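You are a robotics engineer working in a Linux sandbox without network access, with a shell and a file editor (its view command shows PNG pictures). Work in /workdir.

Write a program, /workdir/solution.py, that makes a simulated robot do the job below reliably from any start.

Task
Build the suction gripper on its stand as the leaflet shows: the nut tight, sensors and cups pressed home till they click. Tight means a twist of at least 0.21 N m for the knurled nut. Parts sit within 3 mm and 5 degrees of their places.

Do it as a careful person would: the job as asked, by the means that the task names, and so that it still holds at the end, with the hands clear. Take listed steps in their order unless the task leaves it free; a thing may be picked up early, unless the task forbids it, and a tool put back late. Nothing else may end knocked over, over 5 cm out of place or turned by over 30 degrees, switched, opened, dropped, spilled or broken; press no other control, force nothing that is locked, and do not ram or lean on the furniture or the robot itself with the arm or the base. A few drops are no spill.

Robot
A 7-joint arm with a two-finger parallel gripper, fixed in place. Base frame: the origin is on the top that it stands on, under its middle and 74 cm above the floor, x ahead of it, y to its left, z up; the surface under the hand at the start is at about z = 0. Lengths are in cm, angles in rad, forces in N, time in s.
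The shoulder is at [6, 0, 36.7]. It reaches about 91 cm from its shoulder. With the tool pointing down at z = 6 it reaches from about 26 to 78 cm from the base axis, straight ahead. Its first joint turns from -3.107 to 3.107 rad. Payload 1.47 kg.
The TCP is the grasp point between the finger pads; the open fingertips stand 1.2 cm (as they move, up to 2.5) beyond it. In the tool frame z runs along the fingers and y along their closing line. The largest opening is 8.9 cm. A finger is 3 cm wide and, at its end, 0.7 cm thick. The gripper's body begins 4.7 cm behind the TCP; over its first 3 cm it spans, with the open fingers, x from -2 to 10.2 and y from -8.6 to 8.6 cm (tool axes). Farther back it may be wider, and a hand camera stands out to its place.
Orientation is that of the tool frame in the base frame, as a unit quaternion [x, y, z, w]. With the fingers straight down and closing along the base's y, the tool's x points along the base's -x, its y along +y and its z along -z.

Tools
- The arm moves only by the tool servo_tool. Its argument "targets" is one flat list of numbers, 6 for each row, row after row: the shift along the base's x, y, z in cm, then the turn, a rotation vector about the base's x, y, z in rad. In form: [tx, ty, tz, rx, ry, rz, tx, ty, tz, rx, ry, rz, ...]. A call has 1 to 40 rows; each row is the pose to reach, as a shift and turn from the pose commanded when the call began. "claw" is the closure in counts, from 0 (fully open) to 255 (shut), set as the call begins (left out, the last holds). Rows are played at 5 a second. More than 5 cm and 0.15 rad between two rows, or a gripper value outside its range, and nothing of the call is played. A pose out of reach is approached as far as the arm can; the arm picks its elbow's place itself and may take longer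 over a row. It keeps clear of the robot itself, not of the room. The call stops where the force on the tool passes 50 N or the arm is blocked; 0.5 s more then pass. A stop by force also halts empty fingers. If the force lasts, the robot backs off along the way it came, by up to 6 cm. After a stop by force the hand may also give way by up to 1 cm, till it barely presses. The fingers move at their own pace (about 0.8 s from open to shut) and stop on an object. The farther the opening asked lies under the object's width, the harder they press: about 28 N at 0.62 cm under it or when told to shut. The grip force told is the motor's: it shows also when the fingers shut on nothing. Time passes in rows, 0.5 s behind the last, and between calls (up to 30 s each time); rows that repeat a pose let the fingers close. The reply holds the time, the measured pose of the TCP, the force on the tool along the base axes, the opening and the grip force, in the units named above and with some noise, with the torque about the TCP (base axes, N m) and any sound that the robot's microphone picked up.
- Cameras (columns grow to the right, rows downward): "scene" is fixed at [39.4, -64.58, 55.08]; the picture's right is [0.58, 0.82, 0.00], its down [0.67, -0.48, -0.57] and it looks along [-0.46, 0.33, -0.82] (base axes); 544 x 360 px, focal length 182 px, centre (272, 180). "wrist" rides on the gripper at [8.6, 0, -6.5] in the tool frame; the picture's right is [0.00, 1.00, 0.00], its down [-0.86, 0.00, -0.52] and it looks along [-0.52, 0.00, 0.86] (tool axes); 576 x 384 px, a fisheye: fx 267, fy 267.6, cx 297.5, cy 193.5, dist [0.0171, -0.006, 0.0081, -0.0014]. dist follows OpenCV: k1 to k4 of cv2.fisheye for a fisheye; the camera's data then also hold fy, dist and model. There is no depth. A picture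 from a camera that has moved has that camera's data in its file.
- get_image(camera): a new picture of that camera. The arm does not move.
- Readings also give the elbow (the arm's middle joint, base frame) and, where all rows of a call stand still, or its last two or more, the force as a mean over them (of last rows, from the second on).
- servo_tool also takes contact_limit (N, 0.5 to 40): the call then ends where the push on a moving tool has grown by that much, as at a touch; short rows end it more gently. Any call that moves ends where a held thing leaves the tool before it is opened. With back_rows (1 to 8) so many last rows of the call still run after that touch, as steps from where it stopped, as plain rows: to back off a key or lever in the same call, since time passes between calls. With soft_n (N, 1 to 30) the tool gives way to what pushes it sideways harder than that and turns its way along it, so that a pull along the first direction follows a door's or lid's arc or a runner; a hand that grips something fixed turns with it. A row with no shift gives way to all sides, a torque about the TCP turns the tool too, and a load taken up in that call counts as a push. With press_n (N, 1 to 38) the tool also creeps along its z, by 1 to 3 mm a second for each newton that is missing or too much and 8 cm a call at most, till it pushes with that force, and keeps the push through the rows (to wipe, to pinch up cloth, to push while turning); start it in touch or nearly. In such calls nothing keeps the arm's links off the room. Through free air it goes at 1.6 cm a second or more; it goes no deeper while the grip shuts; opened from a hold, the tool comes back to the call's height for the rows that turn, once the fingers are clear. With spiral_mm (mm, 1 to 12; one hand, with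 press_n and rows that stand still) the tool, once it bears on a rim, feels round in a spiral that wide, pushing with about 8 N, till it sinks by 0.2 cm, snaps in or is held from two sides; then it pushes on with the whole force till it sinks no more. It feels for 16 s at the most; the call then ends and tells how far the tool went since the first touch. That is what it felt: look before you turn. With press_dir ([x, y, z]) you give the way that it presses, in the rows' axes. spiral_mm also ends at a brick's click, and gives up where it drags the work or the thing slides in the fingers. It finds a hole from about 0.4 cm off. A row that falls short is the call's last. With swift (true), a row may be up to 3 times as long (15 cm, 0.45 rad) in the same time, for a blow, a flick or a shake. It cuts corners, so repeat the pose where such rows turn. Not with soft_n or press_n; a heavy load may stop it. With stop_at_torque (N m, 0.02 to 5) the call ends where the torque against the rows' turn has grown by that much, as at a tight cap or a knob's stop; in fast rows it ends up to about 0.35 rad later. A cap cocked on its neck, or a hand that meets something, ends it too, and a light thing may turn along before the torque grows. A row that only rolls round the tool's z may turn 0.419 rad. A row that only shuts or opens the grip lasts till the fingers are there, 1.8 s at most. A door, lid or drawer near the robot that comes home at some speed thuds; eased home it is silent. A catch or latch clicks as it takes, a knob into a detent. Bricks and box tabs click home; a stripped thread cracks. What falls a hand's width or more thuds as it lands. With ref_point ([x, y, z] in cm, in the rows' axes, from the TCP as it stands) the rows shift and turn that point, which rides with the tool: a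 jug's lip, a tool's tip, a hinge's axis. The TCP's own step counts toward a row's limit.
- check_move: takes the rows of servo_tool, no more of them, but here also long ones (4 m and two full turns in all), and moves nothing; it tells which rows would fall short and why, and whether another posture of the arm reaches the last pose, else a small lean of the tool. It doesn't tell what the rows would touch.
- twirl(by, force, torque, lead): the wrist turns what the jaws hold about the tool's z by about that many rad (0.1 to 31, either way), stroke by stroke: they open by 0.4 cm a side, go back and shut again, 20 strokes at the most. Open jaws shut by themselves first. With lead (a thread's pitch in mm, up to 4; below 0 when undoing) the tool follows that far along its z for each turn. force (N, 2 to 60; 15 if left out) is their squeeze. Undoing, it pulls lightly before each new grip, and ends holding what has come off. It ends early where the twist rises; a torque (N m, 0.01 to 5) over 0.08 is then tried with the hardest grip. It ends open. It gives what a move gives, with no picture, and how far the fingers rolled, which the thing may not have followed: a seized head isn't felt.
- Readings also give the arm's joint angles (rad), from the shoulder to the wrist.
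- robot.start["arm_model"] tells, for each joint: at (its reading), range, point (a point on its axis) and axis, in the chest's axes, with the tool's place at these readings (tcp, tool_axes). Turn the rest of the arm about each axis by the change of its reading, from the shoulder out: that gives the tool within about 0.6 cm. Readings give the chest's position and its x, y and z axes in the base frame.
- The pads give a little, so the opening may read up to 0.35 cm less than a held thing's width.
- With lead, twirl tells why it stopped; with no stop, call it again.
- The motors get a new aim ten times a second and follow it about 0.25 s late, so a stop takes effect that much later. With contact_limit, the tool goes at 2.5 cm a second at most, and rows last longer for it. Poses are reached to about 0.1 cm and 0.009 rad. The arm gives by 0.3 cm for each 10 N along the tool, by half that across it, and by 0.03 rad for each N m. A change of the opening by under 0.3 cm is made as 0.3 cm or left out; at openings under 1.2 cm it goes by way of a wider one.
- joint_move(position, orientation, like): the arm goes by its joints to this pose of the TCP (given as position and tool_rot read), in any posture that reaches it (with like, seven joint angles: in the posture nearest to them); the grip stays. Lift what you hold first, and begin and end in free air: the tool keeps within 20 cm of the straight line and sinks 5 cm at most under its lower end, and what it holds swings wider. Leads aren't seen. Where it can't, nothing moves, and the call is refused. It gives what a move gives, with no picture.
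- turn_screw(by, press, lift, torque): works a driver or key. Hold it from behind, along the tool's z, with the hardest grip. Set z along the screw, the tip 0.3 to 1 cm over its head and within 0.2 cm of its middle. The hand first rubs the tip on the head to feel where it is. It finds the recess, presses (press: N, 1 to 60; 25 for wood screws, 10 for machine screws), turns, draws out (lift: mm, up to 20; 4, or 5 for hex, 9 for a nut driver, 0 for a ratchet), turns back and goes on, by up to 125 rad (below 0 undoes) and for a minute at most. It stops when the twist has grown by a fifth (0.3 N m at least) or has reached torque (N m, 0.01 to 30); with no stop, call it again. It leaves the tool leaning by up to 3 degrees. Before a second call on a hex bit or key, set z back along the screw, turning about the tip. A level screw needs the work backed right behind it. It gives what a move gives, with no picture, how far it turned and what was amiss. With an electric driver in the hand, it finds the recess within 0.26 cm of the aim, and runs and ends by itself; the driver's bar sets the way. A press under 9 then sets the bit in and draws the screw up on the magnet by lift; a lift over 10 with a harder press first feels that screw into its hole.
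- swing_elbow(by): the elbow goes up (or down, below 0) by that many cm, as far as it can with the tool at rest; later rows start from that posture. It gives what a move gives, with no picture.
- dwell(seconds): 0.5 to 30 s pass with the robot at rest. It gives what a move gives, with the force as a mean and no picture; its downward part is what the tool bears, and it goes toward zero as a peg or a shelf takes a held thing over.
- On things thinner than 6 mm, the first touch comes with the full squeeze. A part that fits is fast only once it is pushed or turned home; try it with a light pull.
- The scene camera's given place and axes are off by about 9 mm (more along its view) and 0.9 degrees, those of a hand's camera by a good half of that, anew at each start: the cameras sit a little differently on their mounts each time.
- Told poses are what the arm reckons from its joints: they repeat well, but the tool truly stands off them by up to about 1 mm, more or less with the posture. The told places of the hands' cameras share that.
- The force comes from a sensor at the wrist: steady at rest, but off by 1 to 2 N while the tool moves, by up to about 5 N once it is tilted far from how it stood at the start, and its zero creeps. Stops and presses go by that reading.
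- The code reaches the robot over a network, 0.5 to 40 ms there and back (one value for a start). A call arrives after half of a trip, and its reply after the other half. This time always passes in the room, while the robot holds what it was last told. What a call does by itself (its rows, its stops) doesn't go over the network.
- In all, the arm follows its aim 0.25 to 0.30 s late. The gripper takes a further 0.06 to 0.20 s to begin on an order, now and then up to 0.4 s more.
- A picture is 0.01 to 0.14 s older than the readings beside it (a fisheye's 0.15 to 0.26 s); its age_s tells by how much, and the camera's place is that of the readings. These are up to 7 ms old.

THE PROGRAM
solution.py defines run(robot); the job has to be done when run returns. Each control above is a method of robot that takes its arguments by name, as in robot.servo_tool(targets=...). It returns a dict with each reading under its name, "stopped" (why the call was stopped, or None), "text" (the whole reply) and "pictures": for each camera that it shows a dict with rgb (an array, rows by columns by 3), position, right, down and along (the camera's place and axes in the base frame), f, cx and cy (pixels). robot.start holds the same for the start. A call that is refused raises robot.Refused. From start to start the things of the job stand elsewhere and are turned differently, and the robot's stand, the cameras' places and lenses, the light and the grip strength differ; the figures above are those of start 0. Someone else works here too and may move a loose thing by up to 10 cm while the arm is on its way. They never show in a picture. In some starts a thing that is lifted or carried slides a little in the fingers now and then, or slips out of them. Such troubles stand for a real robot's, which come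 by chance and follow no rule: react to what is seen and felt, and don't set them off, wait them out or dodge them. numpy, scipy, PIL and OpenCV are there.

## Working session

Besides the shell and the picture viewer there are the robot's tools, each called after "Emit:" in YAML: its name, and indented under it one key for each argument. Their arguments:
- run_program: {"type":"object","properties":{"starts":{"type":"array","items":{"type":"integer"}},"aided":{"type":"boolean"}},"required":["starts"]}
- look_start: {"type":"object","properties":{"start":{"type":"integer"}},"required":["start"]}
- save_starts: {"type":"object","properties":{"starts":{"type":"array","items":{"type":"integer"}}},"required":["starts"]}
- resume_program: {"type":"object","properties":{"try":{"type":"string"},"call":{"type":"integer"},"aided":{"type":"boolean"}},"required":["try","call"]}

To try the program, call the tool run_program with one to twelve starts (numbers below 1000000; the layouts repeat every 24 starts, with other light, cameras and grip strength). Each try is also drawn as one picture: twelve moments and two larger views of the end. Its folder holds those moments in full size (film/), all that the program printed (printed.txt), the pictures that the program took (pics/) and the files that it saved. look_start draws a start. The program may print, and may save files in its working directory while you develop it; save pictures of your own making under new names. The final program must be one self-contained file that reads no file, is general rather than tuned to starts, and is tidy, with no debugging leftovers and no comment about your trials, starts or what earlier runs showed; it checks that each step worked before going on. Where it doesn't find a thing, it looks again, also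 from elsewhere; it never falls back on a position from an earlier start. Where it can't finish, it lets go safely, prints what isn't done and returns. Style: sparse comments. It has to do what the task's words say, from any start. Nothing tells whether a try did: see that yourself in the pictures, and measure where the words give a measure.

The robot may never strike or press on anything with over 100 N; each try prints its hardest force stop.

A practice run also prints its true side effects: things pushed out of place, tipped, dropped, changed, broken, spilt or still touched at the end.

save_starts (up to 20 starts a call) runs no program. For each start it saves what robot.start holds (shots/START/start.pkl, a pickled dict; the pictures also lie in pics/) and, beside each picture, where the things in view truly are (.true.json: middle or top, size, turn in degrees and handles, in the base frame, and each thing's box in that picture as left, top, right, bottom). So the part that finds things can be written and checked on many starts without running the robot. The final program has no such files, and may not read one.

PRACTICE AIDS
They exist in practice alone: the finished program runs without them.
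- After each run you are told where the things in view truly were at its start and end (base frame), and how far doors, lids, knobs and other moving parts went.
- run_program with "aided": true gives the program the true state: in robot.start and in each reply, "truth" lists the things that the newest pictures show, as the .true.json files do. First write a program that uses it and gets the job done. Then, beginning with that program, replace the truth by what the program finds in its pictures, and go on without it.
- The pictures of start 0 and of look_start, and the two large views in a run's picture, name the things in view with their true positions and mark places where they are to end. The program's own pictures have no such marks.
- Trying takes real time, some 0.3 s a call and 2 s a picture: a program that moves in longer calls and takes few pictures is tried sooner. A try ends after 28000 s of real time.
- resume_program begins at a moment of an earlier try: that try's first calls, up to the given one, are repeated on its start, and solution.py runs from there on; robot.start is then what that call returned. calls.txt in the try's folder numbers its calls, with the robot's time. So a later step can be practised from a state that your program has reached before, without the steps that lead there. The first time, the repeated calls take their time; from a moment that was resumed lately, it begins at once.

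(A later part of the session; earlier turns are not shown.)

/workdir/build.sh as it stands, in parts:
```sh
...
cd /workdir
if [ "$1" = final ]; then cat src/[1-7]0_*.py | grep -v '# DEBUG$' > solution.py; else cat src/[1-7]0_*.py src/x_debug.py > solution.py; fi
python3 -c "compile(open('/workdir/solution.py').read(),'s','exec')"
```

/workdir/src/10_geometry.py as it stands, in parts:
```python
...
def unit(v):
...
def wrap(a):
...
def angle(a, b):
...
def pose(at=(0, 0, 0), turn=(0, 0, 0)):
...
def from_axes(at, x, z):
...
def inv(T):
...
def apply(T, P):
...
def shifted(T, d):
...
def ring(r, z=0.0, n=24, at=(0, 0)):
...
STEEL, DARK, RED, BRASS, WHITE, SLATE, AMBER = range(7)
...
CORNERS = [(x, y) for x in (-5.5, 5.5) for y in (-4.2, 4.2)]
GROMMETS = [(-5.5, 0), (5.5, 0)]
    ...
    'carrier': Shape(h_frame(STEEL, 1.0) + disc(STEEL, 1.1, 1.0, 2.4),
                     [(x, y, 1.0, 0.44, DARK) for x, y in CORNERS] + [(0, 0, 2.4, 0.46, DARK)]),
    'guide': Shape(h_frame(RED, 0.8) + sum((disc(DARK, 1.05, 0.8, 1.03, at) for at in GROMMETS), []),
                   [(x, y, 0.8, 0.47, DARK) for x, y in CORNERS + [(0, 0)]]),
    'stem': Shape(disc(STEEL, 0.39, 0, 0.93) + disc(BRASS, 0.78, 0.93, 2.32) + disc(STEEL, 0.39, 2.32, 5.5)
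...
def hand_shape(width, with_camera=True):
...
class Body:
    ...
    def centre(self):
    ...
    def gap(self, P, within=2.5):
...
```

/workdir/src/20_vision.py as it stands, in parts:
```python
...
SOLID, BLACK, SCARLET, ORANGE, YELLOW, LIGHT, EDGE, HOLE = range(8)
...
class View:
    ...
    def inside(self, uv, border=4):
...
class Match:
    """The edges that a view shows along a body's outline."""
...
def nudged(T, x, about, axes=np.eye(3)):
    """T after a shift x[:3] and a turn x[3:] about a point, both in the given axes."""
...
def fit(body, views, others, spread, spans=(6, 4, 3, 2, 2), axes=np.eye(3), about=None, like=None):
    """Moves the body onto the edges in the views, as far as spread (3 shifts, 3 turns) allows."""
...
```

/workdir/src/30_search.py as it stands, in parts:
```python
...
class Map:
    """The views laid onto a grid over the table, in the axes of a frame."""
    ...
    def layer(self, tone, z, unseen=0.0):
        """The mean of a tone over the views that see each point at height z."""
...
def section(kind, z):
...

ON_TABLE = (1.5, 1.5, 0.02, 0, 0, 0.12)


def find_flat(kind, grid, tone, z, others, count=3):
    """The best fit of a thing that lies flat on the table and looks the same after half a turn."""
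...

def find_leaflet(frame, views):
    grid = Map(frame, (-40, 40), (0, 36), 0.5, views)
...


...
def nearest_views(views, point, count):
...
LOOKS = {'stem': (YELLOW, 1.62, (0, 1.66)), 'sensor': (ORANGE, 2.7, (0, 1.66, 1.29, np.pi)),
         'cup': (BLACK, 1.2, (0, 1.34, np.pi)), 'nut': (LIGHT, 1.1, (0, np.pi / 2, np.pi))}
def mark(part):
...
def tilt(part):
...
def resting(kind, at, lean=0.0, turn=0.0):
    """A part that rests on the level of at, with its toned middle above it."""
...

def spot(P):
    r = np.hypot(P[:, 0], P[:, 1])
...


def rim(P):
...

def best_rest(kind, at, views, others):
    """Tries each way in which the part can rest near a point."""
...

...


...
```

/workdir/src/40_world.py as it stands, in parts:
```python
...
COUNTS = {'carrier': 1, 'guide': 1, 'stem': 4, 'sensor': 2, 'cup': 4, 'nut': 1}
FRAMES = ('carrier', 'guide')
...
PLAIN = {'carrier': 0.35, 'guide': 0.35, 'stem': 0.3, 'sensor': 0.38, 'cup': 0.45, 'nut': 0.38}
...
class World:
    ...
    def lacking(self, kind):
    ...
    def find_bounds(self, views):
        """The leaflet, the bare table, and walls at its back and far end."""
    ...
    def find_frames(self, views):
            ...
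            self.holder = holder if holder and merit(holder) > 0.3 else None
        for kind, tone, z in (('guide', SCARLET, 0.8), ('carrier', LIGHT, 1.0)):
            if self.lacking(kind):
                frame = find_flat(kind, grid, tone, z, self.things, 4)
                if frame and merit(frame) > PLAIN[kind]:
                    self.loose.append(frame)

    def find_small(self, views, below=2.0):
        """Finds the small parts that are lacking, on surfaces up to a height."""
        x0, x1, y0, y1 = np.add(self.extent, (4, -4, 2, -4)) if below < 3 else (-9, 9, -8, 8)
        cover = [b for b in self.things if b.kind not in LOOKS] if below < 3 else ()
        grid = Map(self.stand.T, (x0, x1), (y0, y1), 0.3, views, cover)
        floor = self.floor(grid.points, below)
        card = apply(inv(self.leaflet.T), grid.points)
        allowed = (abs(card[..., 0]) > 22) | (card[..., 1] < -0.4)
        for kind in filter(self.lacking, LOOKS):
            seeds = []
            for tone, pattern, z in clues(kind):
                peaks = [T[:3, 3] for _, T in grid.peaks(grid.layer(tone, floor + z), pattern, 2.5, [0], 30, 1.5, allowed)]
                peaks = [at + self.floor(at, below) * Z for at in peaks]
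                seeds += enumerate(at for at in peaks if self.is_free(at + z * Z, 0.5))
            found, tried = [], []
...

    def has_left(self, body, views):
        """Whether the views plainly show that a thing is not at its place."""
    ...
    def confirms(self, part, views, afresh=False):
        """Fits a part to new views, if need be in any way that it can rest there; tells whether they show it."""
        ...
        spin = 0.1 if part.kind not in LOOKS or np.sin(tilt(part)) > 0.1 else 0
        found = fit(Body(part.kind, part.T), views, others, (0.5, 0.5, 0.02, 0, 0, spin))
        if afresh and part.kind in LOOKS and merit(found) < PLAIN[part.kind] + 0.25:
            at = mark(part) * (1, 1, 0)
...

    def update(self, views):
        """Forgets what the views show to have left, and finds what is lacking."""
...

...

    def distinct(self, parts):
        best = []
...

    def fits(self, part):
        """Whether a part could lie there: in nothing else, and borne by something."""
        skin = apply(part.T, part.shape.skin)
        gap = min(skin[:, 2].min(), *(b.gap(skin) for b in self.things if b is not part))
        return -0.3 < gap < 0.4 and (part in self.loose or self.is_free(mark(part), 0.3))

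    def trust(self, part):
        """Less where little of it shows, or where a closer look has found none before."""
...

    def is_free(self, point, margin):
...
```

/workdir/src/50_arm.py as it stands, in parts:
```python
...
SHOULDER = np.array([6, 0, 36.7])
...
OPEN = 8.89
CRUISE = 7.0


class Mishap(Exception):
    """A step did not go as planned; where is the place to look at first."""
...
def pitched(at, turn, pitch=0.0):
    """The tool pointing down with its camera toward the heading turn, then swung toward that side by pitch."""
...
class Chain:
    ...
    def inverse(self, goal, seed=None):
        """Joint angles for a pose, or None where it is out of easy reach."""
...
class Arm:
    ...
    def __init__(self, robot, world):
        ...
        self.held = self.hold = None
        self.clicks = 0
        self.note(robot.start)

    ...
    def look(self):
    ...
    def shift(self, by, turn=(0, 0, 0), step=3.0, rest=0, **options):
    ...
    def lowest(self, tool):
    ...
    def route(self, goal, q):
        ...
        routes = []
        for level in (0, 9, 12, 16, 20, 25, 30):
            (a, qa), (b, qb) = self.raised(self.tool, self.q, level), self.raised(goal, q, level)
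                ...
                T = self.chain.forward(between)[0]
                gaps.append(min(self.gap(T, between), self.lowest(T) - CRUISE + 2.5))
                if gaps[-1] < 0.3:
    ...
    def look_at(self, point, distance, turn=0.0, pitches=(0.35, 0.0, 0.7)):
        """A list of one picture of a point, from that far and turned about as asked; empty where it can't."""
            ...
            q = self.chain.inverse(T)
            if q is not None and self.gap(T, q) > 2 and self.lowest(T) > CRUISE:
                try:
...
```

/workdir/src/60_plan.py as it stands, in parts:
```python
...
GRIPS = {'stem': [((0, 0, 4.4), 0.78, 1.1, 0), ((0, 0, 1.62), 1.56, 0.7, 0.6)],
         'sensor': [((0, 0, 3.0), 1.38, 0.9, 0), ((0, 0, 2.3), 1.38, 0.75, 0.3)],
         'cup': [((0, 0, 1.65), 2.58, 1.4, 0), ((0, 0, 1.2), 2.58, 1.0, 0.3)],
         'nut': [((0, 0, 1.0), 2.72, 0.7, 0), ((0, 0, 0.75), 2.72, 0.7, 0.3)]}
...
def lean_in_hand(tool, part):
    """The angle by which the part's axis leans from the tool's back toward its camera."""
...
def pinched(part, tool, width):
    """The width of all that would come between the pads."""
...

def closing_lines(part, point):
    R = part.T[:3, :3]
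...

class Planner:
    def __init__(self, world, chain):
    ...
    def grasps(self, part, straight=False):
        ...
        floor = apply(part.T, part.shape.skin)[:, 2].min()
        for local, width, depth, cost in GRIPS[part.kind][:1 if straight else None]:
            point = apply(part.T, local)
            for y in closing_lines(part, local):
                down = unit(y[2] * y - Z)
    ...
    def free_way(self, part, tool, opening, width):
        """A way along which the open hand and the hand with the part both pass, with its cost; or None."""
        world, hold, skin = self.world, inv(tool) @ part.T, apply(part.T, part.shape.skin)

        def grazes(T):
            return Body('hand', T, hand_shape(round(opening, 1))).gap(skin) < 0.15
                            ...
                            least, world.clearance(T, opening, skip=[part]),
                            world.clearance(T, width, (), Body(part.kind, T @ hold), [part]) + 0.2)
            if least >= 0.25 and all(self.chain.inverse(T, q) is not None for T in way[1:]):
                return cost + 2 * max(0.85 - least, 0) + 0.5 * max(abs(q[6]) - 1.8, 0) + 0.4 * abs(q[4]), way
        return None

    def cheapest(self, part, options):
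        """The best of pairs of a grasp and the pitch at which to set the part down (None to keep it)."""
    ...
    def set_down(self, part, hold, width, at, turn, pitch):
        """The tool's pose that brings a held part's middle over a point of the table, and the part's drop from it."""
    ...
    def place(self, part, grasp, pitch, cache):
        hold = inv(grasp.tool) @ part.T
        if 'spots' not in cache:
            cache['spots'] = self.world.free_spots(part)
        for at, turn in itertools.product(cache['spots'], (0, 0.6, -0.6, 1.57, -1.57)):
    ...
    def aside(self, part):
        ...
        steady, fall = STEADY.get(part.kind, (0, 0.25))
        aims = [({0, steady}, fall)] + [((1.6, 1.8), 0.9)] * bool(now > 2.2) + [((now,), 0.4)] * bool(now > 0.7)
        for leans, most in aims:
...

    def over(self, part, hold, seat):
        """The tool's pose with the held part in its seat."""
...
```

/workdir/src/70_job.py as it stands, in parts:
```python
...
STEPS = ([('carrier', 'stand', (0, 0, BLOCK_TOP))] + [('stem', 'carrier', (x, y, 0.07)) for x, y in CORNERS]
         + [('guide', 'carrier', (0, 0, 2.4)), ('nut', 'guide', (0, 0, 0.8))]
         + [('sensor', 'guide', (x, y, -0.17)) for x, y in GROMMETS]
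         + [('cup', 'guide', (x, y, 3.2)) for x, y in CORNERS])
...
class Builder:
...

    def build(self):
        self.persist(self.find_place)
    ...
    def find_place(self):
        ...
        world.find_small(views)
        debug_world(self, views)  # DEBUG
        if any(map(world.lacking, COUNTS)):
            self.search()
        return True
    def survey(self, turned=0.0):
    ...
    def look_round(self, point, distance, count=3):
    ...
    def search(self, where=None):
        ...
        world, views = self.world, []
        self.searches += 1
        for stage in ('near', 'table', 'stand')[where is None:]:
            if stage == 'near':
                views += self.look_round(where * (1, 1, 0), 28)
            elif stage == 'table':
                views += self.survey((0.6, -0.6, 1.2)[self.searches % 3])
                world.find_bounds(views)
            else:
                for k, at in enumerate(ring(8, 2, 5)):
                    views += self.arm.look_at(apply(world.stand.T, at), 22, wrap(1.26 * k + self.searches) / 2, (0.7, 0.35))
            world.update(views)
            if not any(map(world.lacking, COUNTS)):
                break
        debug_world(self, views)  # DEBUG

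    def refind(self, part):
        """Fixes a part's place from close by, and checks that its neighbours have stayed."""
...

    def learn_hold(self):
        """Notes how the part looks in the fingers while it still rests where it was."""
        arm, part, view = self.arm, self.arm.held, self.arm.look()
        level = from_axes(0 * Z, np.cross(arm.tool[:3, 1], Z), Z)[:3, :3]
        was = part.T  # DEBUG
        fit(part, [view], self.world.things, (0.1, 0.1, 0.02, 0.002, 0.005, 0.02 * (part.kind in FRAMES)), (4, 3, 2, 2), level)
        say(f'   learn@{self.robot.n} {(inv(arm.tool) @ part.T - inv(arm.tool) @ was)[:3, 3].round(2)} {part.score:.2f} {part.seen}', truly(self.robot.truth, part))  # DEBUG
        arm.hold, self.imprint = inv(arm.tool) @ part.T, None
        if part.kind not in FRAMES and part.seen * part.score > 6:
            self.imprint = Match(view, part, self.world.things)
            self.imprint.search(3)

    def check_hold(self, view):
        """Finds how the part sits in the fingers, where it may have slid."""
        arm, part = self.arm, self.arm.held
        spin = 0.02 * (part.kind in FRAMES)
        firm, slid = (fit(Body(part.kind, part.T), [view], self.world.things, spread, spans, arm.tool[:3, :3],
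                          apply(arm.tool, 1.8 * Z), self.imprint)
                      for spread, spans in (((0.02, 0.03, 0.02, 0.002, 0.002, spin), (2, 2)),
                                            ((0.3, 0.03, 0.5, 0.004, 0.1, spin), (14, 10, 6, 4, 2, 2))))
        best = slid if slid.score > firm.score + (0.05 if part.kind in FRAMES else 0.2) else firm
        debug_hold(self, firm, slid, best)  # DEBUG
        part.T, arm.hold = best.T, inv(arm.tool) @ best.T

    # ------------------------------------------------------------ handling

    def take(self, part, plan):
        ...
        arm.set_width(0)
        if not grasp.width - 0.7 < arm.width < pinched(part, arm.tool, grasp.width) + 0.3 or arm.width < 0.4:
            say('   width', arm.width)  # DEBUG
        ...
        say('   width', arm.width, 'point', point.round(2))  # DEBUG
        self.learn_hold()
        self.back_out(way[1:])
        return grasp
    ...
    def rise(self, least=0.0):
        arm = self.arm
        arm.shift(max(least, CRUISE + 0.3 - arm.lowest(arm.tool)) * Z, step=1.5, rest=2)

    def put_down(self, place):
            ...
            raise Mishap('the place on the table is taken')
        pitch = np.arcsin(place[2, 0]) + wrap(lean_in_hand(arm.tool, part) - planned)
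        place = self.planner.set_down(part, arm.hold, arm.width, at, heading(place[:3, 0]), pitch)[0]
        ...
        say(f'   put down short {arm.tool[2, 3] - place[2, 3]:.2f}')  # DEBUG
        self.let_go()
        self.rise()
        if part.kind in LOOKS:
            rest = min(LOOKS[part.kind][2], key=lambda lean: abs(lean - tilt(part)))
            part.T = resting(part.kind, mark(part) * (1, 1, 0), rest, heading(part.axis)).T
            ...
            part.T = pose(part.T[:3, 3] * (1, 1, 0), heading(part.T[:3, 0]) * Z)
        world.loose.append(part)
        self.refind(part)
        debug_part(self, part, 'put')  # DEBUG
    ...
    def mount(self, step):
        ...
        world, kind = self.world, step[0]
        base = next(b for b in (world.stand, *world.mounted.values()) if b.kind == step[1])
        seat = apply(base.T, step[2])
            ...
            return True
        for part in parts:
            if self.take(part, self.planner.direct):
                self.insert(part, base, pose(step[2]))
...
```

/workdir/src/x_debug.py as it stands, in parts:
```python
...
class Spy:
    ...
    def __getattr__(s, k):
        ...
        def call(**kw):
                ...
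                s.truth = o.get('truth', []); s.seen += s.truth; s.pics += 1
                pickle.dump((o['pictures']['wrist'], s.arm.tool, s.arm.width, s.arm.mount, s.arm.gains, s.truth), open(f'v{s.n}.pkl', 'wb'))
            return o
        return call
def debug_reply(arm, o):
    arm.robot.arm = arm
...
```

View /workdir/tmp/o.png

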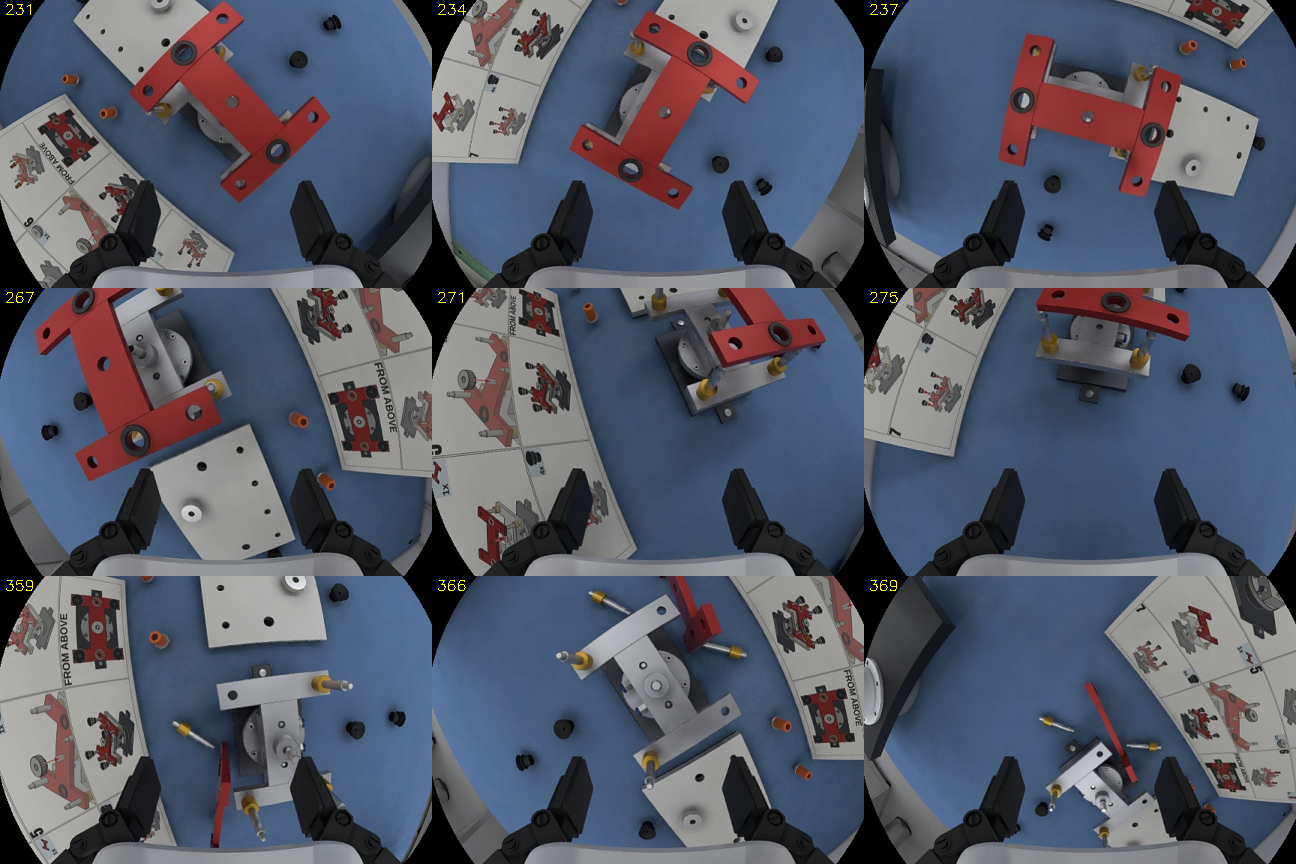

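```bash
cd /workdir/tmp; export OMP_NUM_THREADS=1 OPENBLAS_NUM_THREADS=1; cat > a.py <<'E'
from crops import *
ims=[]
vs=allv('018_start4',890,945);c=np.array([51.1,15.9,1.3]);ims+=[crop(v,c,r=5,size=215) for v in nearest_views(vs,c,12)]
for n,c in ((741,(42.4,32.4,.8)),(756,(50.1,-11.4,.8)),(760,(50.1,-11.4,.8)),(219,(61.4,-12.4,.8)),(366,(40.6,29,5.5)),(369,(40.6,29,5.5))):
    ims.append(crop(V('018_start4',n),c,r=9,size=215,gain=1))
mont(ims,6,'/workdir/tmp/o.png')
print([t for t in V('018_start4',945).truth if 'sensor' in t['name']])
E
python3 a.py
```

```text
[{'name': 'board sensor', 'centre': [51.0, 15.8, 1.3], 'size': [1.9, 1.9, 4.0], 'yaw': -7.0, 'tilt': 68, 'foot_top_z': [-0.5, 3.0]}, {'name': 'board sensor', 'centre': [70.5, 34.1, 2.0], 'size': [1.9, 1.9, 4.0], 'yaw': -153.0, 'tilt': 0, 'foot_top_z': [0.0, 4.0]}]
```

View /workdir/tmp/o.png

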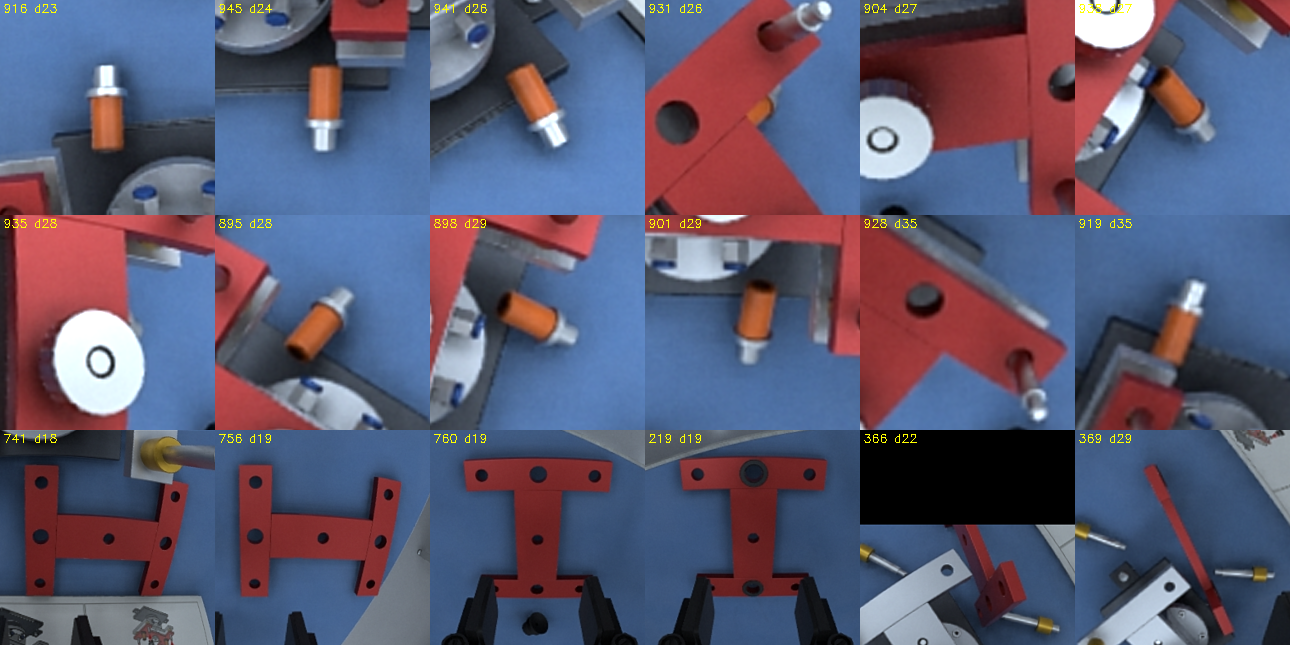

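```bash
cd /workdir/tmp; export OMP_NUM_THREADS=1 OPENBLAS_NUM_THREADS=1; cat > synth.py <<'E'
from crops import *
def base_world(run, upto):
    """world of a run's first survey with the first `upto` steps mounted"""
    views,th=load(f'/workdir/runs/{run}/survey0.pkl'); w=detect(views,th,False); fr={'stand':w.stand.T}
    for step in STEPS[:upto]:
        kind,base,seat=step; b=Body(kind,fr[base]@pose(seat)); fr[kind]=b.T; w.mounted[step]=b
        w.loose.remove(next(p for p in w.loose if p.kind==kind))
    w.tried=[]
    return w
E
cat > a.py <<'E'
from synth import *
w=base_world('018_start4',7)
w.loose=[b for b in w.loose if not(b.kind=='sensor' and b.centre[0]<65) and np.linalg.norm(b.centre-w.stand.centre)>9]
for a,b in ((890,902),(890,928),(890,945)):
    vs=allv('018_start4',a,b);w.tried=[];keep=list(w.loose)
    w.loose+= [Body('cup',pose((0,-50,0)))]*w.lacking('cup')
    w.find_small(vs);w.find_small(vs,11)
    for p in w.tried:
        if np.linalg.norm(p.centre-(51.1,15.9,1.3))<4: print(len(vs),p.kind,p.centre.round(1),round(np.degrees(tilt(p))),round(p.score,2),p.seen,w.fits(p),round(w.trust(p),2),p in w.loose)
    w.loose=keep
E
python3 a.py
```

```text
mount [-0.18 -0.09 -1.36] 0 times 2.8 1.2 10.0 leaf 0.92 holder 0.66
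   leaflet [-0.  16.4 -2.8] 0.0
3 sensor [51.4 17.2  1.1] 74 0.66 138 False 0.54 False
3 sensor [51.3 16.5  1.1] 74 0.43 160 False 0.36 False
3 sensor [51.1 16.3  2. ] 74 0.51 206 False 0.44 False
3 sensor [51.4 17.2  1.1] 74 0.66 138 False 0.54 False
3 sensor [51.3 16.5  1.1] 74 0.43 160 False 0.36 False
12 sensor [51.3 17.2  1.1] 74 0.6 148 False 0.5 False
12 sensor [51.4 17.1  0.8] 102 0.64 142 False 0.53 False
12 sensor [51.2 17.2  2. ] 74 0.41 186 True 0.35 False
12 sensor [51.3 17.2  1.1] 74 0.6 148 False 0.5 False
12 sensor [51.3 16.5  1.1] 74 0.43 174 False 0.36 False
12 sensor [51.2 17.2  2. ] 74 0.4 191 True 0.34 False
17 sensor [51.3 17.4  1.1] 74 0.49 128 False 0.4 False
17 sensor [51.3 16.8  1.1] 74 0.39 216 False 0.34 False
17 sensor [51.2 17.2  2. ] 74 0.38 150 True 0.32 False
17 sensor [51.3 16.9  1.1] 74 0.45 198 False 0.39 False
17 sensor [51.3 16.8  1.1] 74 0.41 213 False 0.36 False
17 sensor [51.2 17.2  2. ] 74 0.38 151 True 0.32 False
```

```bash
cd /workdir/tmp; export OMP_NUM_THREADS=1 OPENBLAS_NUM_THREADS=1; cp -r ../src ../tmp/src_018; cat > e.py <<'E'
from ed import *
# geometry
sub('10_geometry.py',"""[(x, y, 1.0, 0.44, DARK) for x, y in CORNERS] + [(0, 0, 2.4, 0.46, DARK)]),""",
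"""[(x, y, z, 0.44, DARK) for x, y in CORNERS for z in (0, 1)] + [(0, 0, z, 0.46, DARK) for z in (0, 2.4)]),""")
sub('10_geometry.py',"""[(x, y, 0.8, 0.47, DARK) for x, y in CORNERS + [(0, 0)]]),""",
"""[(x, y, z, 0.47, DARK) for x, y in CORNERS + [(0, 0)] for z in (0, 0.8)]
                   + [(x, y, 0, 0.62, DARK) for x, y in GROMMETS]),""")
# search
sub('30_search.py',"""def find_leaflet(frame, views):""",'''def find_askew(kind, grid, tone, others):
    """Fits of a frame that has come to rest at any height and tilt, from a random search through the tone."""
    volume = np.pad(np.dstack([grid.layer(tone, z) for z in np.arange(0, 15, grid.step)]).swapaxes(0, 1), 1)
    corner = np.array([grid.x.min(), grid.y.min(), 0]) - grid.step
    P = np.array(list(itertools.product(np.arange(-8, 8.1), np.arange(-7, 7.1), [0.0])))
    (inside, _), (outside, _) = section(kind, 0.4)(P)
    weights = (inside / inside.sum() - outside / outside.sum())[inside | outside]
    random, count, odds = np.random.default_rng(0), 40000, volume.ravel().astype(float) ** 6 + 1e-12
    R = Rotation.from_euler('ZYZ', random.random((count, 3)) ** (1, 2, 1) * (2 * np.pi, np.pi / 2, np.pi))
    cells = np.unravel_index(random.choice(odds.size, count, p=odds / odds.sum()), volume.shape)
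    at = corner + grid.step * np.column_stack(cells) - R.apply(random.choice(P[inside], count))
    for spread in (1, 0.8, 0.6, 0.4, 0.3, 0.2, 0):
        Q = P[inside | outside] @ R.as_matrix().swapaxes(1, 2) + at[:, None]
        score = ndimage.map_coordinates(volume, ((Q - corner) / grid.step).T, order=1).T @ weights
        best = np.repeat(np.argsort(-score)[:300], 20)
        jitter = spread * random.normal(size=(len(best), 6)) * (np.arange(len(best)) % 20 > 0)[:, None]
        at, R = at[best] + jitter[:, :3], Rotation.from_rotvec(0.15 * jitter[:, 3:]) * R[best]
    starts = []
    for T in (grid.frame @ pose(p, turn) @ pose(-0.4 * Z) for p, turn in zip(at[::20], R[::20].as_rotvec())):
        if len(starts) < 4 and all(np.linalg.norm((T - U)[:3, 3]) + 5 * angle(T[:3, 2], U[:3, 2]) > 1.5 for U in starts):
            starts.append(T)
    return [fit(Body(kind, T), nearest_views(grid.views, T[:3, 3], 5), others, ASKEW, (12, 10, 8, 6, 4, 3, 2, 2))
            for T in starts]


def turned_over(frame, views, others):
    T = frame.T @ pose(2 * frame.shape.half[0, 2] * Z, np.pi * X)
    return fit(Body(frame.kind, T), nearest_views(views, frame.centre, 4), others, (0.3, 0.3, 0.3, 0.02, 0.02, 0.02))


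def find_leaflet(frame, views):''')
sub('30_search.py',"ON_TABLE = (1.5, 1.5, 0.02, 0, 0, 0.12)","ON_TABLE = (1.5, 1.5, 0.02, 0, 0, 0.12)\nASKEW = (1.5, 1.5, 1.5, 0.2, 0.2, 0.2)")
between('30_search.py',"def best_rest(",None,'''def bedding(part, others):
    """The gap between a part and what is nearest to it; below zero where it would be sunk in."""
    skin = apply(part.T, part.shape.skin)
    return min(skin[:, 2].min(), *(b.gap(skin) for b in others if b is not part))


def best_rest(kind, at, views, others):
    """Tries each way in which the part can rest near a point."""
    def settle(start, spread, spans=(6, 4, 3, 2)):
        return fit(start, views, others, spread, spans)

    def value(part):
        return merit(part) + min(bedding(part, others) + 0.2, 0)

    views, found = nearest_views(views, at, 4), []
    for lean in LOOKS[kind][2]:
        lying = np.sin(lean) > 0.1
        for turn in np.arange(0, 6.28, np.pi / 3) if lying else [0]:
            found.append(settle(resting(kind, at, lean, turn), (0.5, 0.5, 0.03, 0, 0, 0.5 * lying)))
        if found[0].score > 0.85:
            break
    best = max(found, key=value)
    if 0.2 < best.score < 0.65:
        starts = [Body(kind, shifted(b.T, d)) for b in {best, found[0]} for d in ring(0.6, n=5)]
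        best = max([best] + [settle(b, (0.5, 0.5, 0.03, 0, 0, 0.3 * (np.sin(tilt(b)) > 0.1))) for b in starts], key=value)
    found.sort(key=merit, reverse=True)
    if found[0].score > 0.25 and value(best) < 0.65 and len(views) > 1:
        starts = [Body(kind, b.T) for b in {best, *found[:3]}]
        starts += [resting(kind, at * (1, 1, 0) + max(at[2] - 1, 0.2) * Z, 0.45, k * np.pi / 2) for k in range(4)]
        leaning = max((settle(b, (0.5, 0.5, 0.4, 0.25, 0.25, 0.25), (6, 4, 3, 3, 2, 2)) for b in starts), key=value)
        if value(leaning) > value(best) + 0.12:
            return leaning
    return best


def merit(part):
    return part.score * part.seen / (part.seen + 5) - 0.04 * (tilt(part) > 0.1)
''')
sub('30_search.py','''def spot(P):''','''def settled(part):
    """The pose into which a part sinks when it is let go on the table."""
    rest = min(LOOKS[part.kind][2] if part.kind in LOOKS else (0, np.pi / 2, np.pi), key=lambda lean: abs(lean - tilt(part)))
    T = nudged(part.T, np.r_[0 * Z, (rest - tilt(part)) * unit(np.cross(Z, part.axis))], mark(part))
    return shifted(T, -apply(T, part.shape.skin)[:, 2].min() * Z)


def spot(P):''')
# world
between('40_world.py',"        for kind, tone, z in (('guide', SCARLET, 0.8)","    def find_small",'''        for kind, tone, z in (('guide', SCARLET, 0.8), ('carrier', LIGHT, 1.0)):
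            if not self.lacking(kind):
                continue
            frame = find_flat(kind, grid, tone, z, self.things, 4)
            if not frame or merit(frame) < 0.6:
                space = Map(self.stand.T, self.extent[:2], self.extent[2:], 0.6, views, [self.plinth, self.leaflet])
                askew = max(find_askew(kind, space, tone, self.things), key=merit)
                frame = askew if not frame or merit(askew) > merit(frame) + 0.1 else frame
            frame = max(frame, turned_over(frame, views, self.things), key=merit)
            if merit(frame) > PLAIN[kind]:
                self.loose.append(frame)

    def find_seated(self, kind, seat, views):
        """Finds a part that has come to rest in a seat, or on its rim."""
        found = max((fit(Body(kind, shifted(seat, z * Z)), nearest_views(views, seat[:3, 3], 4), self.things,
                         (0.15, 0.15, 0.15, 0.03, 0.03, 0), (4, 3, 2, 2)) for z in (0, 0.4, 0.8)), key=merit)
        if self.trust(found) > PLAIN[kind] + 0.08:
            self.loose.append(found)

''')
sub('40_world.py',"""        found = fit(Body(part.kind, part.T), views, others, (0.5, 0.5, 0.02, 0, 0, spin))
""","""        rock = 0.02 * (part.kind in FRAMES and np.linalg.norm(part.T - settled(part)) + tilt(part) > 0.1)
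        found = fit(Body(part.kind, part.T), views, others, (0.5, 0.5, 0.02 + 5 * rock, rock, rock, spin))
""")
between('40_world.py',"    def update(self, views):","    def distinct",'''    def update(self, views, seats):
        """Forgets what the views show to have left, and finds what is lacking; seats are pairs of a kind and a pose."""
        def stays(body):
            near = nearest_views(views, body.centre, 4)
            return not near or self.confirms(body, near) or body.seen < 45

        if self.holder and self.has_left(self.holder, views):
            self.holder = None
        self.loose = list(filter(stays, self.loose))
        self.find_frames(views)
        if not self.lacking('guide') and not any(b.kind == 'guide' for b in self.mounted.values()):
            self.mounted = {step: b for step, b in self.mounted.items() if b.kind != 'stem' or not self.has_left(b, views)}
        for kind, seat in seats:
            if self.lacking(kind) and all(np.linalg.norm((b.T - seat)[:3, 3]) > 1.2 or b.kind != kind for b in self.loose):
                self.find_seated(kind, seat, views)
        self.find_small(views)
        if any(map(self.lacking, LOOKS)):
            self.find_small(views, 11)

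''')
between('40_world.py',"        skin = apply(part.T, part.shape.skin)\n        gap = min(skin","    def trust",'''        return -0.3 < bedding(part, self.things) < 0.4 and self.is_free(mark(part), 0.3)

''')
# arm
sub('50_arm.py',"CRUISE = 7.0\n","CRUISE = 7.0\nHIGH_CRUISE = 16.0\n")
sub('50_arm.py',"        self.clicks = 0\n","        self.clicks, self.cruise = 0, CRUISE\n")
sub('50_arm.py',"self.lowest(T) - CRUISE + 2.5))","self.lowest(T) - self.cruise + 2.5))")
sub('50_arm.py',"self.lowest(T) > CRUISE:","self.lowest(T) > self.cruise:")
sub('50_arm.py',"for level in (0, 9, 12, 16, 20, 25, 30):","for level in (0, 9, 12, 16, 20, 25, 30)[4 * (self.cruise > CRUISE):]:")
# plan
between('60_plan.py',"def closing_lines","class Planner",'''def pinches(part):
    """The grips of a part, each with the lines along which the fingers may close."""
    R, lying = part.T[:3, :3], 1 < tilt(part) < 2.1
    level = unit(np.cross(Z, part.axis if 0.1 < tilt(part) < 3.04 else part.centre - SHOULDER))
    level = unit(level - (level @ part.axis) * part.axis)
    across = [pose(turn=a * part.axis)[:3, :3] @ level for a in np.arange(24) * np.pi / 12]
    for grip in GRIPS[part.kind]:
        if part.kind in FRAMES:
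            yield *grip, [y for y in np.outer((1, -1), R[:, int(grip[0][0] == 0)]) if abs(y[2]) < 0.7]
        else:
            yield *grip, [y for y in across if abs(y[2]) < 0.3]
    if lying and part.kind not in FRAMES:
        yield part.shape.centre, part.shape.hi[2], 0.6, 1, [part.axis, -part.axis]


''')
sub('60_plan.py',"""        for local, width, depth, cost in GRIPS[part.kind][:1 if straight else None]:
            point = apply(part.T, local)
            for y in closing_lines(part, local):""","""        for local, width, depth, cost, lines in list(pinches(part))[:1 if straight else None]:
            point = apply(part.T, local)
            for y in lines:""")
sub('60_plan.py',"""        world, hold, skin = self.world, inv(tool) @ part.T, apply(part.T, part.shape.skin)
""","""        world, hold, skin = self.world, inv(tool) @ part.T, apply(part.T, part.shape.skin)
        threaded = [b for b in world.things if b is not part and b.gap(skin) + part.gap(apply(b.T, b.shape.skin)) < -0.3]
""")
sub('60_plan.py',"Body(part.kind, T @ hold), [part]) + 0.2)","Body(part.kind, T @ hold), [part, *threaded]) + 0.2)")
sub('60_plan.py',"""            if least >= 0.25 and all(self.chain.inverse(T, q) is not None for T in way[1:]):
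                return cost + 2 * max(0.85 - least, 0) + 0.5 * max(abs(q[6]) - 1.8, 0) + 0.4 * abs(q[4]), way
""","""            if least >= 0.25 and all(self.chain.inverse(T, q) is not None for T in way[1:]):
                return cost + 2 * max(0.85 - least, 0) + 0.5 * max(abs(q[6]) - 1.8, 0) + 0.4 * abs(q[4]), way
            if threaded:
                break
""")
sub('60_plan.py',"""        if 'spots' not in cache:
""","""        tool = pitched(0 * Z, 0, pitch)
        hand, skin = Body('hand', tool, hand_shape(round(grasp.width + 1.4, 1))), apply(tool @ hold, part.shape.skin)
        if min(hand.gap(skin - z * Z) for z in range(8)) < 0.1:
            return None
        if 'spots' not in cache:
""")
between('60_plan.py',"        aims = [({0, steady}, fall)]","    def over",'''        on_side = ((np.pi / 2,), 0.1) if part.kind in FRAMES else ((1.6, 1.8), 0.9)
        aims = [({0, steady}, fall)] + [on_side] * bool(now > 2.2) + [((now,), 0.4)] * bool(now > 0.7)
        for leans, most in aims:
            options = []
            for g, lean in itertools.product(grasps, {s * lean for lean in leans for s in (1, -1)}):
                endwise = abs(g.tool[:3, 1] @ part.axis) > 0.5
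                pitch = np.arcsin(g.tool[2, 0]) if endwise else wrap(lean_in_hand(g.tool, part) + lean)
                if -0.95 < pitch < 1.25 and (lean == now or not endwise):
                    drop = self.set_down(part, inv(g.tool) @ part.T, g.width, 0 * Z, 0, pitch)[1]
                    if drop < most:
                        options.append((g.cost + max(0.7 * pitch, -pitch) + 3 * drop + 4 * abs(lean), g, pitch))
            best = self.cheapest(part, options)
            if best:
                return best
        return None

''')
# job
sub('70_job.py',"""    def build(self):""",'''    def seat(self, step):
        """The body that a step's part goes on, and the part's pose there; None while that body is not mounted."""
        base = next((b for b in (self.world.stand, *self.world.mounted.values()) if b.kind == step[1]), None)
        return base and (base, base.T @ pose(step[2]))

    def build(self):''')
between('70_job.py',"        self.searches += 1\n","        debug_world(self, views)  # DEBUG\n\n    def refind",'''        self.searches += 1
        for stage in ('near', 'table', 'stand')[where is None:]:
            self.mind_frames()
            if stage == 'near':
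                views += self.look_round(where * (1, 1, 0), 28)
            elif stage == 'table':
                views += self.survey((0.6, -0.6, 1.2)[self.searches % 3])
                world.find_bounds(views)
            else:
                for k, at in enumerate(ring(8, 2, 5)):
                    views += self.arm.look_at(apply(world.stand.T, at), 22, wrap(1.26 * k + self.searches) / 2, (0.7, 0.35))
            world.update(views, [(step[0], self.seat(step)[1]) for step in self.to_do if self.seat(step)])
            if not any(map(world.lacking, COUNTS)):
                break
        self.mind_frames()
''')
sub('70_job.py',"""    def refind(self, part):""",'''    def mind_frames(self):
        """Keeps the hand high while a frame may stand up somewhere unseen."""
        self.arm.cruise = HIGH_CRUISE if any(map(self.world.lacking, FRAMES)) else CRUISE

    def refind(self, part):''')
between('70_job.py',"    def learn_hold(self):","    # ------------------------------------------------------------ handling",'''    def learn_hold(self):
        """Notes how a small part looks in the fingers while it still rests where it was."""
        arm, part, view = self.arm, self.arm.held, self.arm.look()
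        level = from_axes(0 * Z, np.cross(arm.tool[:3, 1], Z), Z)[:3, :3]
        was = part.T  # DEBUG
        fit(part, [view], self.world.things, (0.1, 0.1, 0.02, 0.002, 0.005, 0), (4, 3, 2, 2), level)
        say(f'   learn@{self.robot.n} {(inv(arm.tool) @ part.T - inv(arm.tool) @ was)[:3, 3].round(2)} {part.score:.2f} {part.seen}', truly(self.robot.truth, part))  # DEBUG
        arm.hold = inv(arm.tool) @ part.T
        if part.seen * part.score > 6:
            self.imprint = Match(view, part, self.world.things)
            self.imprint.search(3)

    def check_hold(self, view):
        """Finds how the part sits in the fingers, where it may have slid down or been pushed up."""
        arm, part = self.arm, self.arm.held
        spread = (0.2, 0.05, 0.2, 0.005, 0.06, 0.02) if part.kind in FRAMES else (0.06, 0.03, 0.08, 0.002, 0.015, 0)
        firm, *slid = (fit(Body(part.kind, shifted(part.T, -drop * Z)), [view], self.world.things, spread, (4, 3, 2, 2),
                           arm.tool[:3, :3], apply(arm.tool, 1.8 * Z), self.imprint)
                       for drop in (0, 0.25, 0.5, 0.75, 1, -0.25, -0.5))
        slid = max(slid, key=merit)
        best = slid if merit(slid) > max(merit(firm) + 0.15, 0.45) else firm
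        debug_hold(self, firm, slid, best)  # DEBUG
        part.T, arm.hold = best.T, inv(arm.tool) @ best.T

''')
sub('70_job.py',"if not grasp.width - 0.7 < arm.width < pinched(part, arm.tool, grasp.width) + 0.3 or arm.width < 0.4:","if not 0.6 * grasp.width < arm.width < pinched(part, arm.tool, grasp.width) + 0.3:")
sub('70_job.py',"""        self.learn_hold()
""","""        self.imprint = None
        if part.kind not in FRAMES:
            self.learn_hold()
""")
sub('70_job.py',"arm.shift(max(least, CRUISE + 0.3 - arm.lowest(arm.tool)) * Z, step=1.5, rest=2)","arm.shift(max(least, arm.cruise + 0.3 - arm.lowest(arm.tool)) * Z, step=1.5, rest=2)")
sub('70_job.py',"wrap(lean_in_hand(arm.tool, part) - planned)","np.clip(wrap(lean_in_hand(arm.tool, part) - planned), -0.15, 0.15)")
between('70_job.py',"        self.let_go()\n        self.rise()\n","        world.loose.append(part)\n        self.refind",'''        self.let_go()
        part.T = settled(part)
        self.rise(apply(part.T, part.shape.skin)[:, 2].max() + 2 - arm.lowest(arm.tool))
''')
between('70_job.py',"        base = next(b for b in (world.stand, *world.mounted.values()) if b.kind == step[1])","        for part in parts:\n            if self.take",'''        base, seat = self.seat(step)
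        parts = sorted((b for b in world.loose if b.kind == kind), key=lambda b: np.linalg.norm((b.T - seat)[:3, 3]))
        if not parts:
            raise Mishap(f'no {kind} was found')
        done = self.released == step or kind in ('stem', 'guide')
        if done and np.linalg.norm((parts[0].T - seat)[:3, 3]) < 0.3 and tilt(parts[0]) < 0.1:
            world.loose.remove(parts[0])
            world.mounted[step] = parts[0]
            return True
''')
# debug: keep the world with each picture
sub('x_debug.py',"s.arm.gains, s.truth), open(","s.arm.gains, s.truth, state(s.arm)), open(")
sub('x_debug.py',"def debug_reply(","""def state(arm):
    w = arm.world; f = lambda b: b and (b.kind, b.T)
    return dict(stand=f(w.stand), holder=f(w.holder), leaflet=f(w.leaflet), loose=[f(b) for b in w.loose], mounted={k: f(b) for k, b in w.mounted.items()}, held=f(arm.held))
def debug_reply(""")
E
python3 e.py && cd .. && ./build.sh dev && cd tmp && cat > a.py <<'E'
from synth import *
w=base_world('018_start4',7);full=dict(w.mounted)
w.loose=[b for b in w.loose if not(b.kind=='sensor' and b.centre[0]<65) and np.linalg.norm(b.centre-w.stand.centre)>9]
keep=list(w.loose)
for a,b in ((890,902),(890,928)):
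    vs=allv('018_start4',a,b);w.tried=[]
    w.loose+= [Body('cup',pose((0,-50,0)))]*w.lacking('cup')
    w.find_small(vs)
    for p in w.tried:
        if np.linalg.norm(p.centre-(51.1,15.9,1.3))<4: print(len(vs),p.kind,p.centre.round(1),round(np.degrees(tilt(p))),round(p.score,2),p.seen,round(w.trust(p),2),p in w.loose)
    w.loose=list(keep)
for a,b,n in ((230,238,5),(230,265,5),(365,373,2),(365,400,2),(740,742,5),(755,761,5),(215,220,5)):
    vs=allv('018_start4',a,b);w.mounted=dict(list(full.items())[:n]);w.loose=list(keep);t=time.time()
    w.find_frames(vs)
    print(len(vs),[(p.centre.round(1),round(np.degrees(tilt(p))),round(p.score,2),p.seen) for p in w.loose if p.kind=='guide'],[(t['centre'],t['tilt']) for t in vs[0].truth if 'guide' in t['name']],round(time.time()-t,1))
E
python3 a.py
```

```text
mount [-0.18 -0.09 -1.36] 0 times 2.7 1.1 9.8 leaf 0.92 holder 0.66
   leaflet [-0.  16.4 -2.8] 0.0
3 sensor [51.1 16.3  2.2] 27 0.56 257 0.5 True
3 sensor [51.1 15.9  1.9] 0 0.32 240 0.28 False
3 sensor [51.1 16.3  2. ] 74 0.51 206 0.44 False
12 sensor [51.2 15.9  1.1] 74 0.57 205 0.5 True
12 sensor [51.  16.   1.9] 0 0.28 257 0.25 False
12 sensor [51.2 17.2  2. ] 74 0.41 186 0.35 False
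3 [(array([49.1, 20.3, 13.1]), 0, np.float64(0.72), 640)] [([48.9, 20.2, 13.1], 0)] 2.2
12 [(array([49. , 20.3, 13.1]), 0, np.float64(0.65), 1028)] [([48.9, 20.2, 13.1], 0)] 3.3
3 [(array([40.8, 29.2,  5.5]), 90, np.float64(0.86), 245)] [([40.6, 29.0, 5.5], 90)] 2.0
11 [(array([40.7, 29.2,  5.5]), 90, np.float64(0.86), 570)] [([40.6, 29.0, 5.5], 90)] 3.1
1 [(array([42.4, 32.4,  0.5]), 180, np.float64(0.91), 202)] [([42.3, 32.2, 0.5], 180)] 1.5
2 [(array([ 50.1, -11.3,   0.5]), 180, np.float64(0.88), 370)] [([50.0, -11.4, 0.5], 180)] 1.7
2 [(array([ 61.4, -12.4,   0.5]), 0, np.float64(0.91), 390)] [([61.2, -12.5, 0.5], 0)] 0.6
```

```bash
cd /workdir/tmp; export OMP_NUM_THREADS=1 OPENBLAS_NUM_THREADS=1; cat > a.py <<'E'
from synth import *
w=base_world('018_start4',7);w.loose=[]
ims=[]
for a,b in ((890,902),(890,945)):
  vs=nearest_views(allv('018_start4',a,b),np.array([51.1,15.9,1.3]),4)
  for lean in (68,27):
    p=Body('sensor',pose(turn=1.45*Z)@pose(turn=np.radians(lean)*Y));p.T[:3,3]+=np.array([51.15,15.95,1.3+(lean<30)*.9])-p.centre
    fit(p,vs,w.things,(0.5,0.5,.4,.25,.25,.25),(6,4,3,3,2,2));print([v.n for v in vs],p.centre.round(1),np.degrees(tilt(p)).round(),round(p.score,2),p.seen,bedding(p,w.things).round(2))
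    if b<910: ims+=[overlay(v,[p],w.things,s=5,crop=(p.centre,105)) for v in vs]
mont(ims,6,'/workdir/tmp/o.png')
E
python3 a.py
```

```text
mount [-0.18 -0.09 -1.36] 0 times 2.9 1.2 10.5 leaf 0.92 holder 0.66
   leaflet [-0.  16.4 -2.8] 0.0
[895, 898, 901] [51.1 15.9  1.5] 60.0 0.63 249 -0.01
[895, 898, 901] [51.  16.1  2.2] 34.0 0.62 257 0.22
[916, 945, 941, 931] [51.2 15.8  1.3] 69.0 0.63 241 0.11
[916, 945, 941, 931] [51.2 16.   1.6] 22.0 0.34 292 -0.4
```

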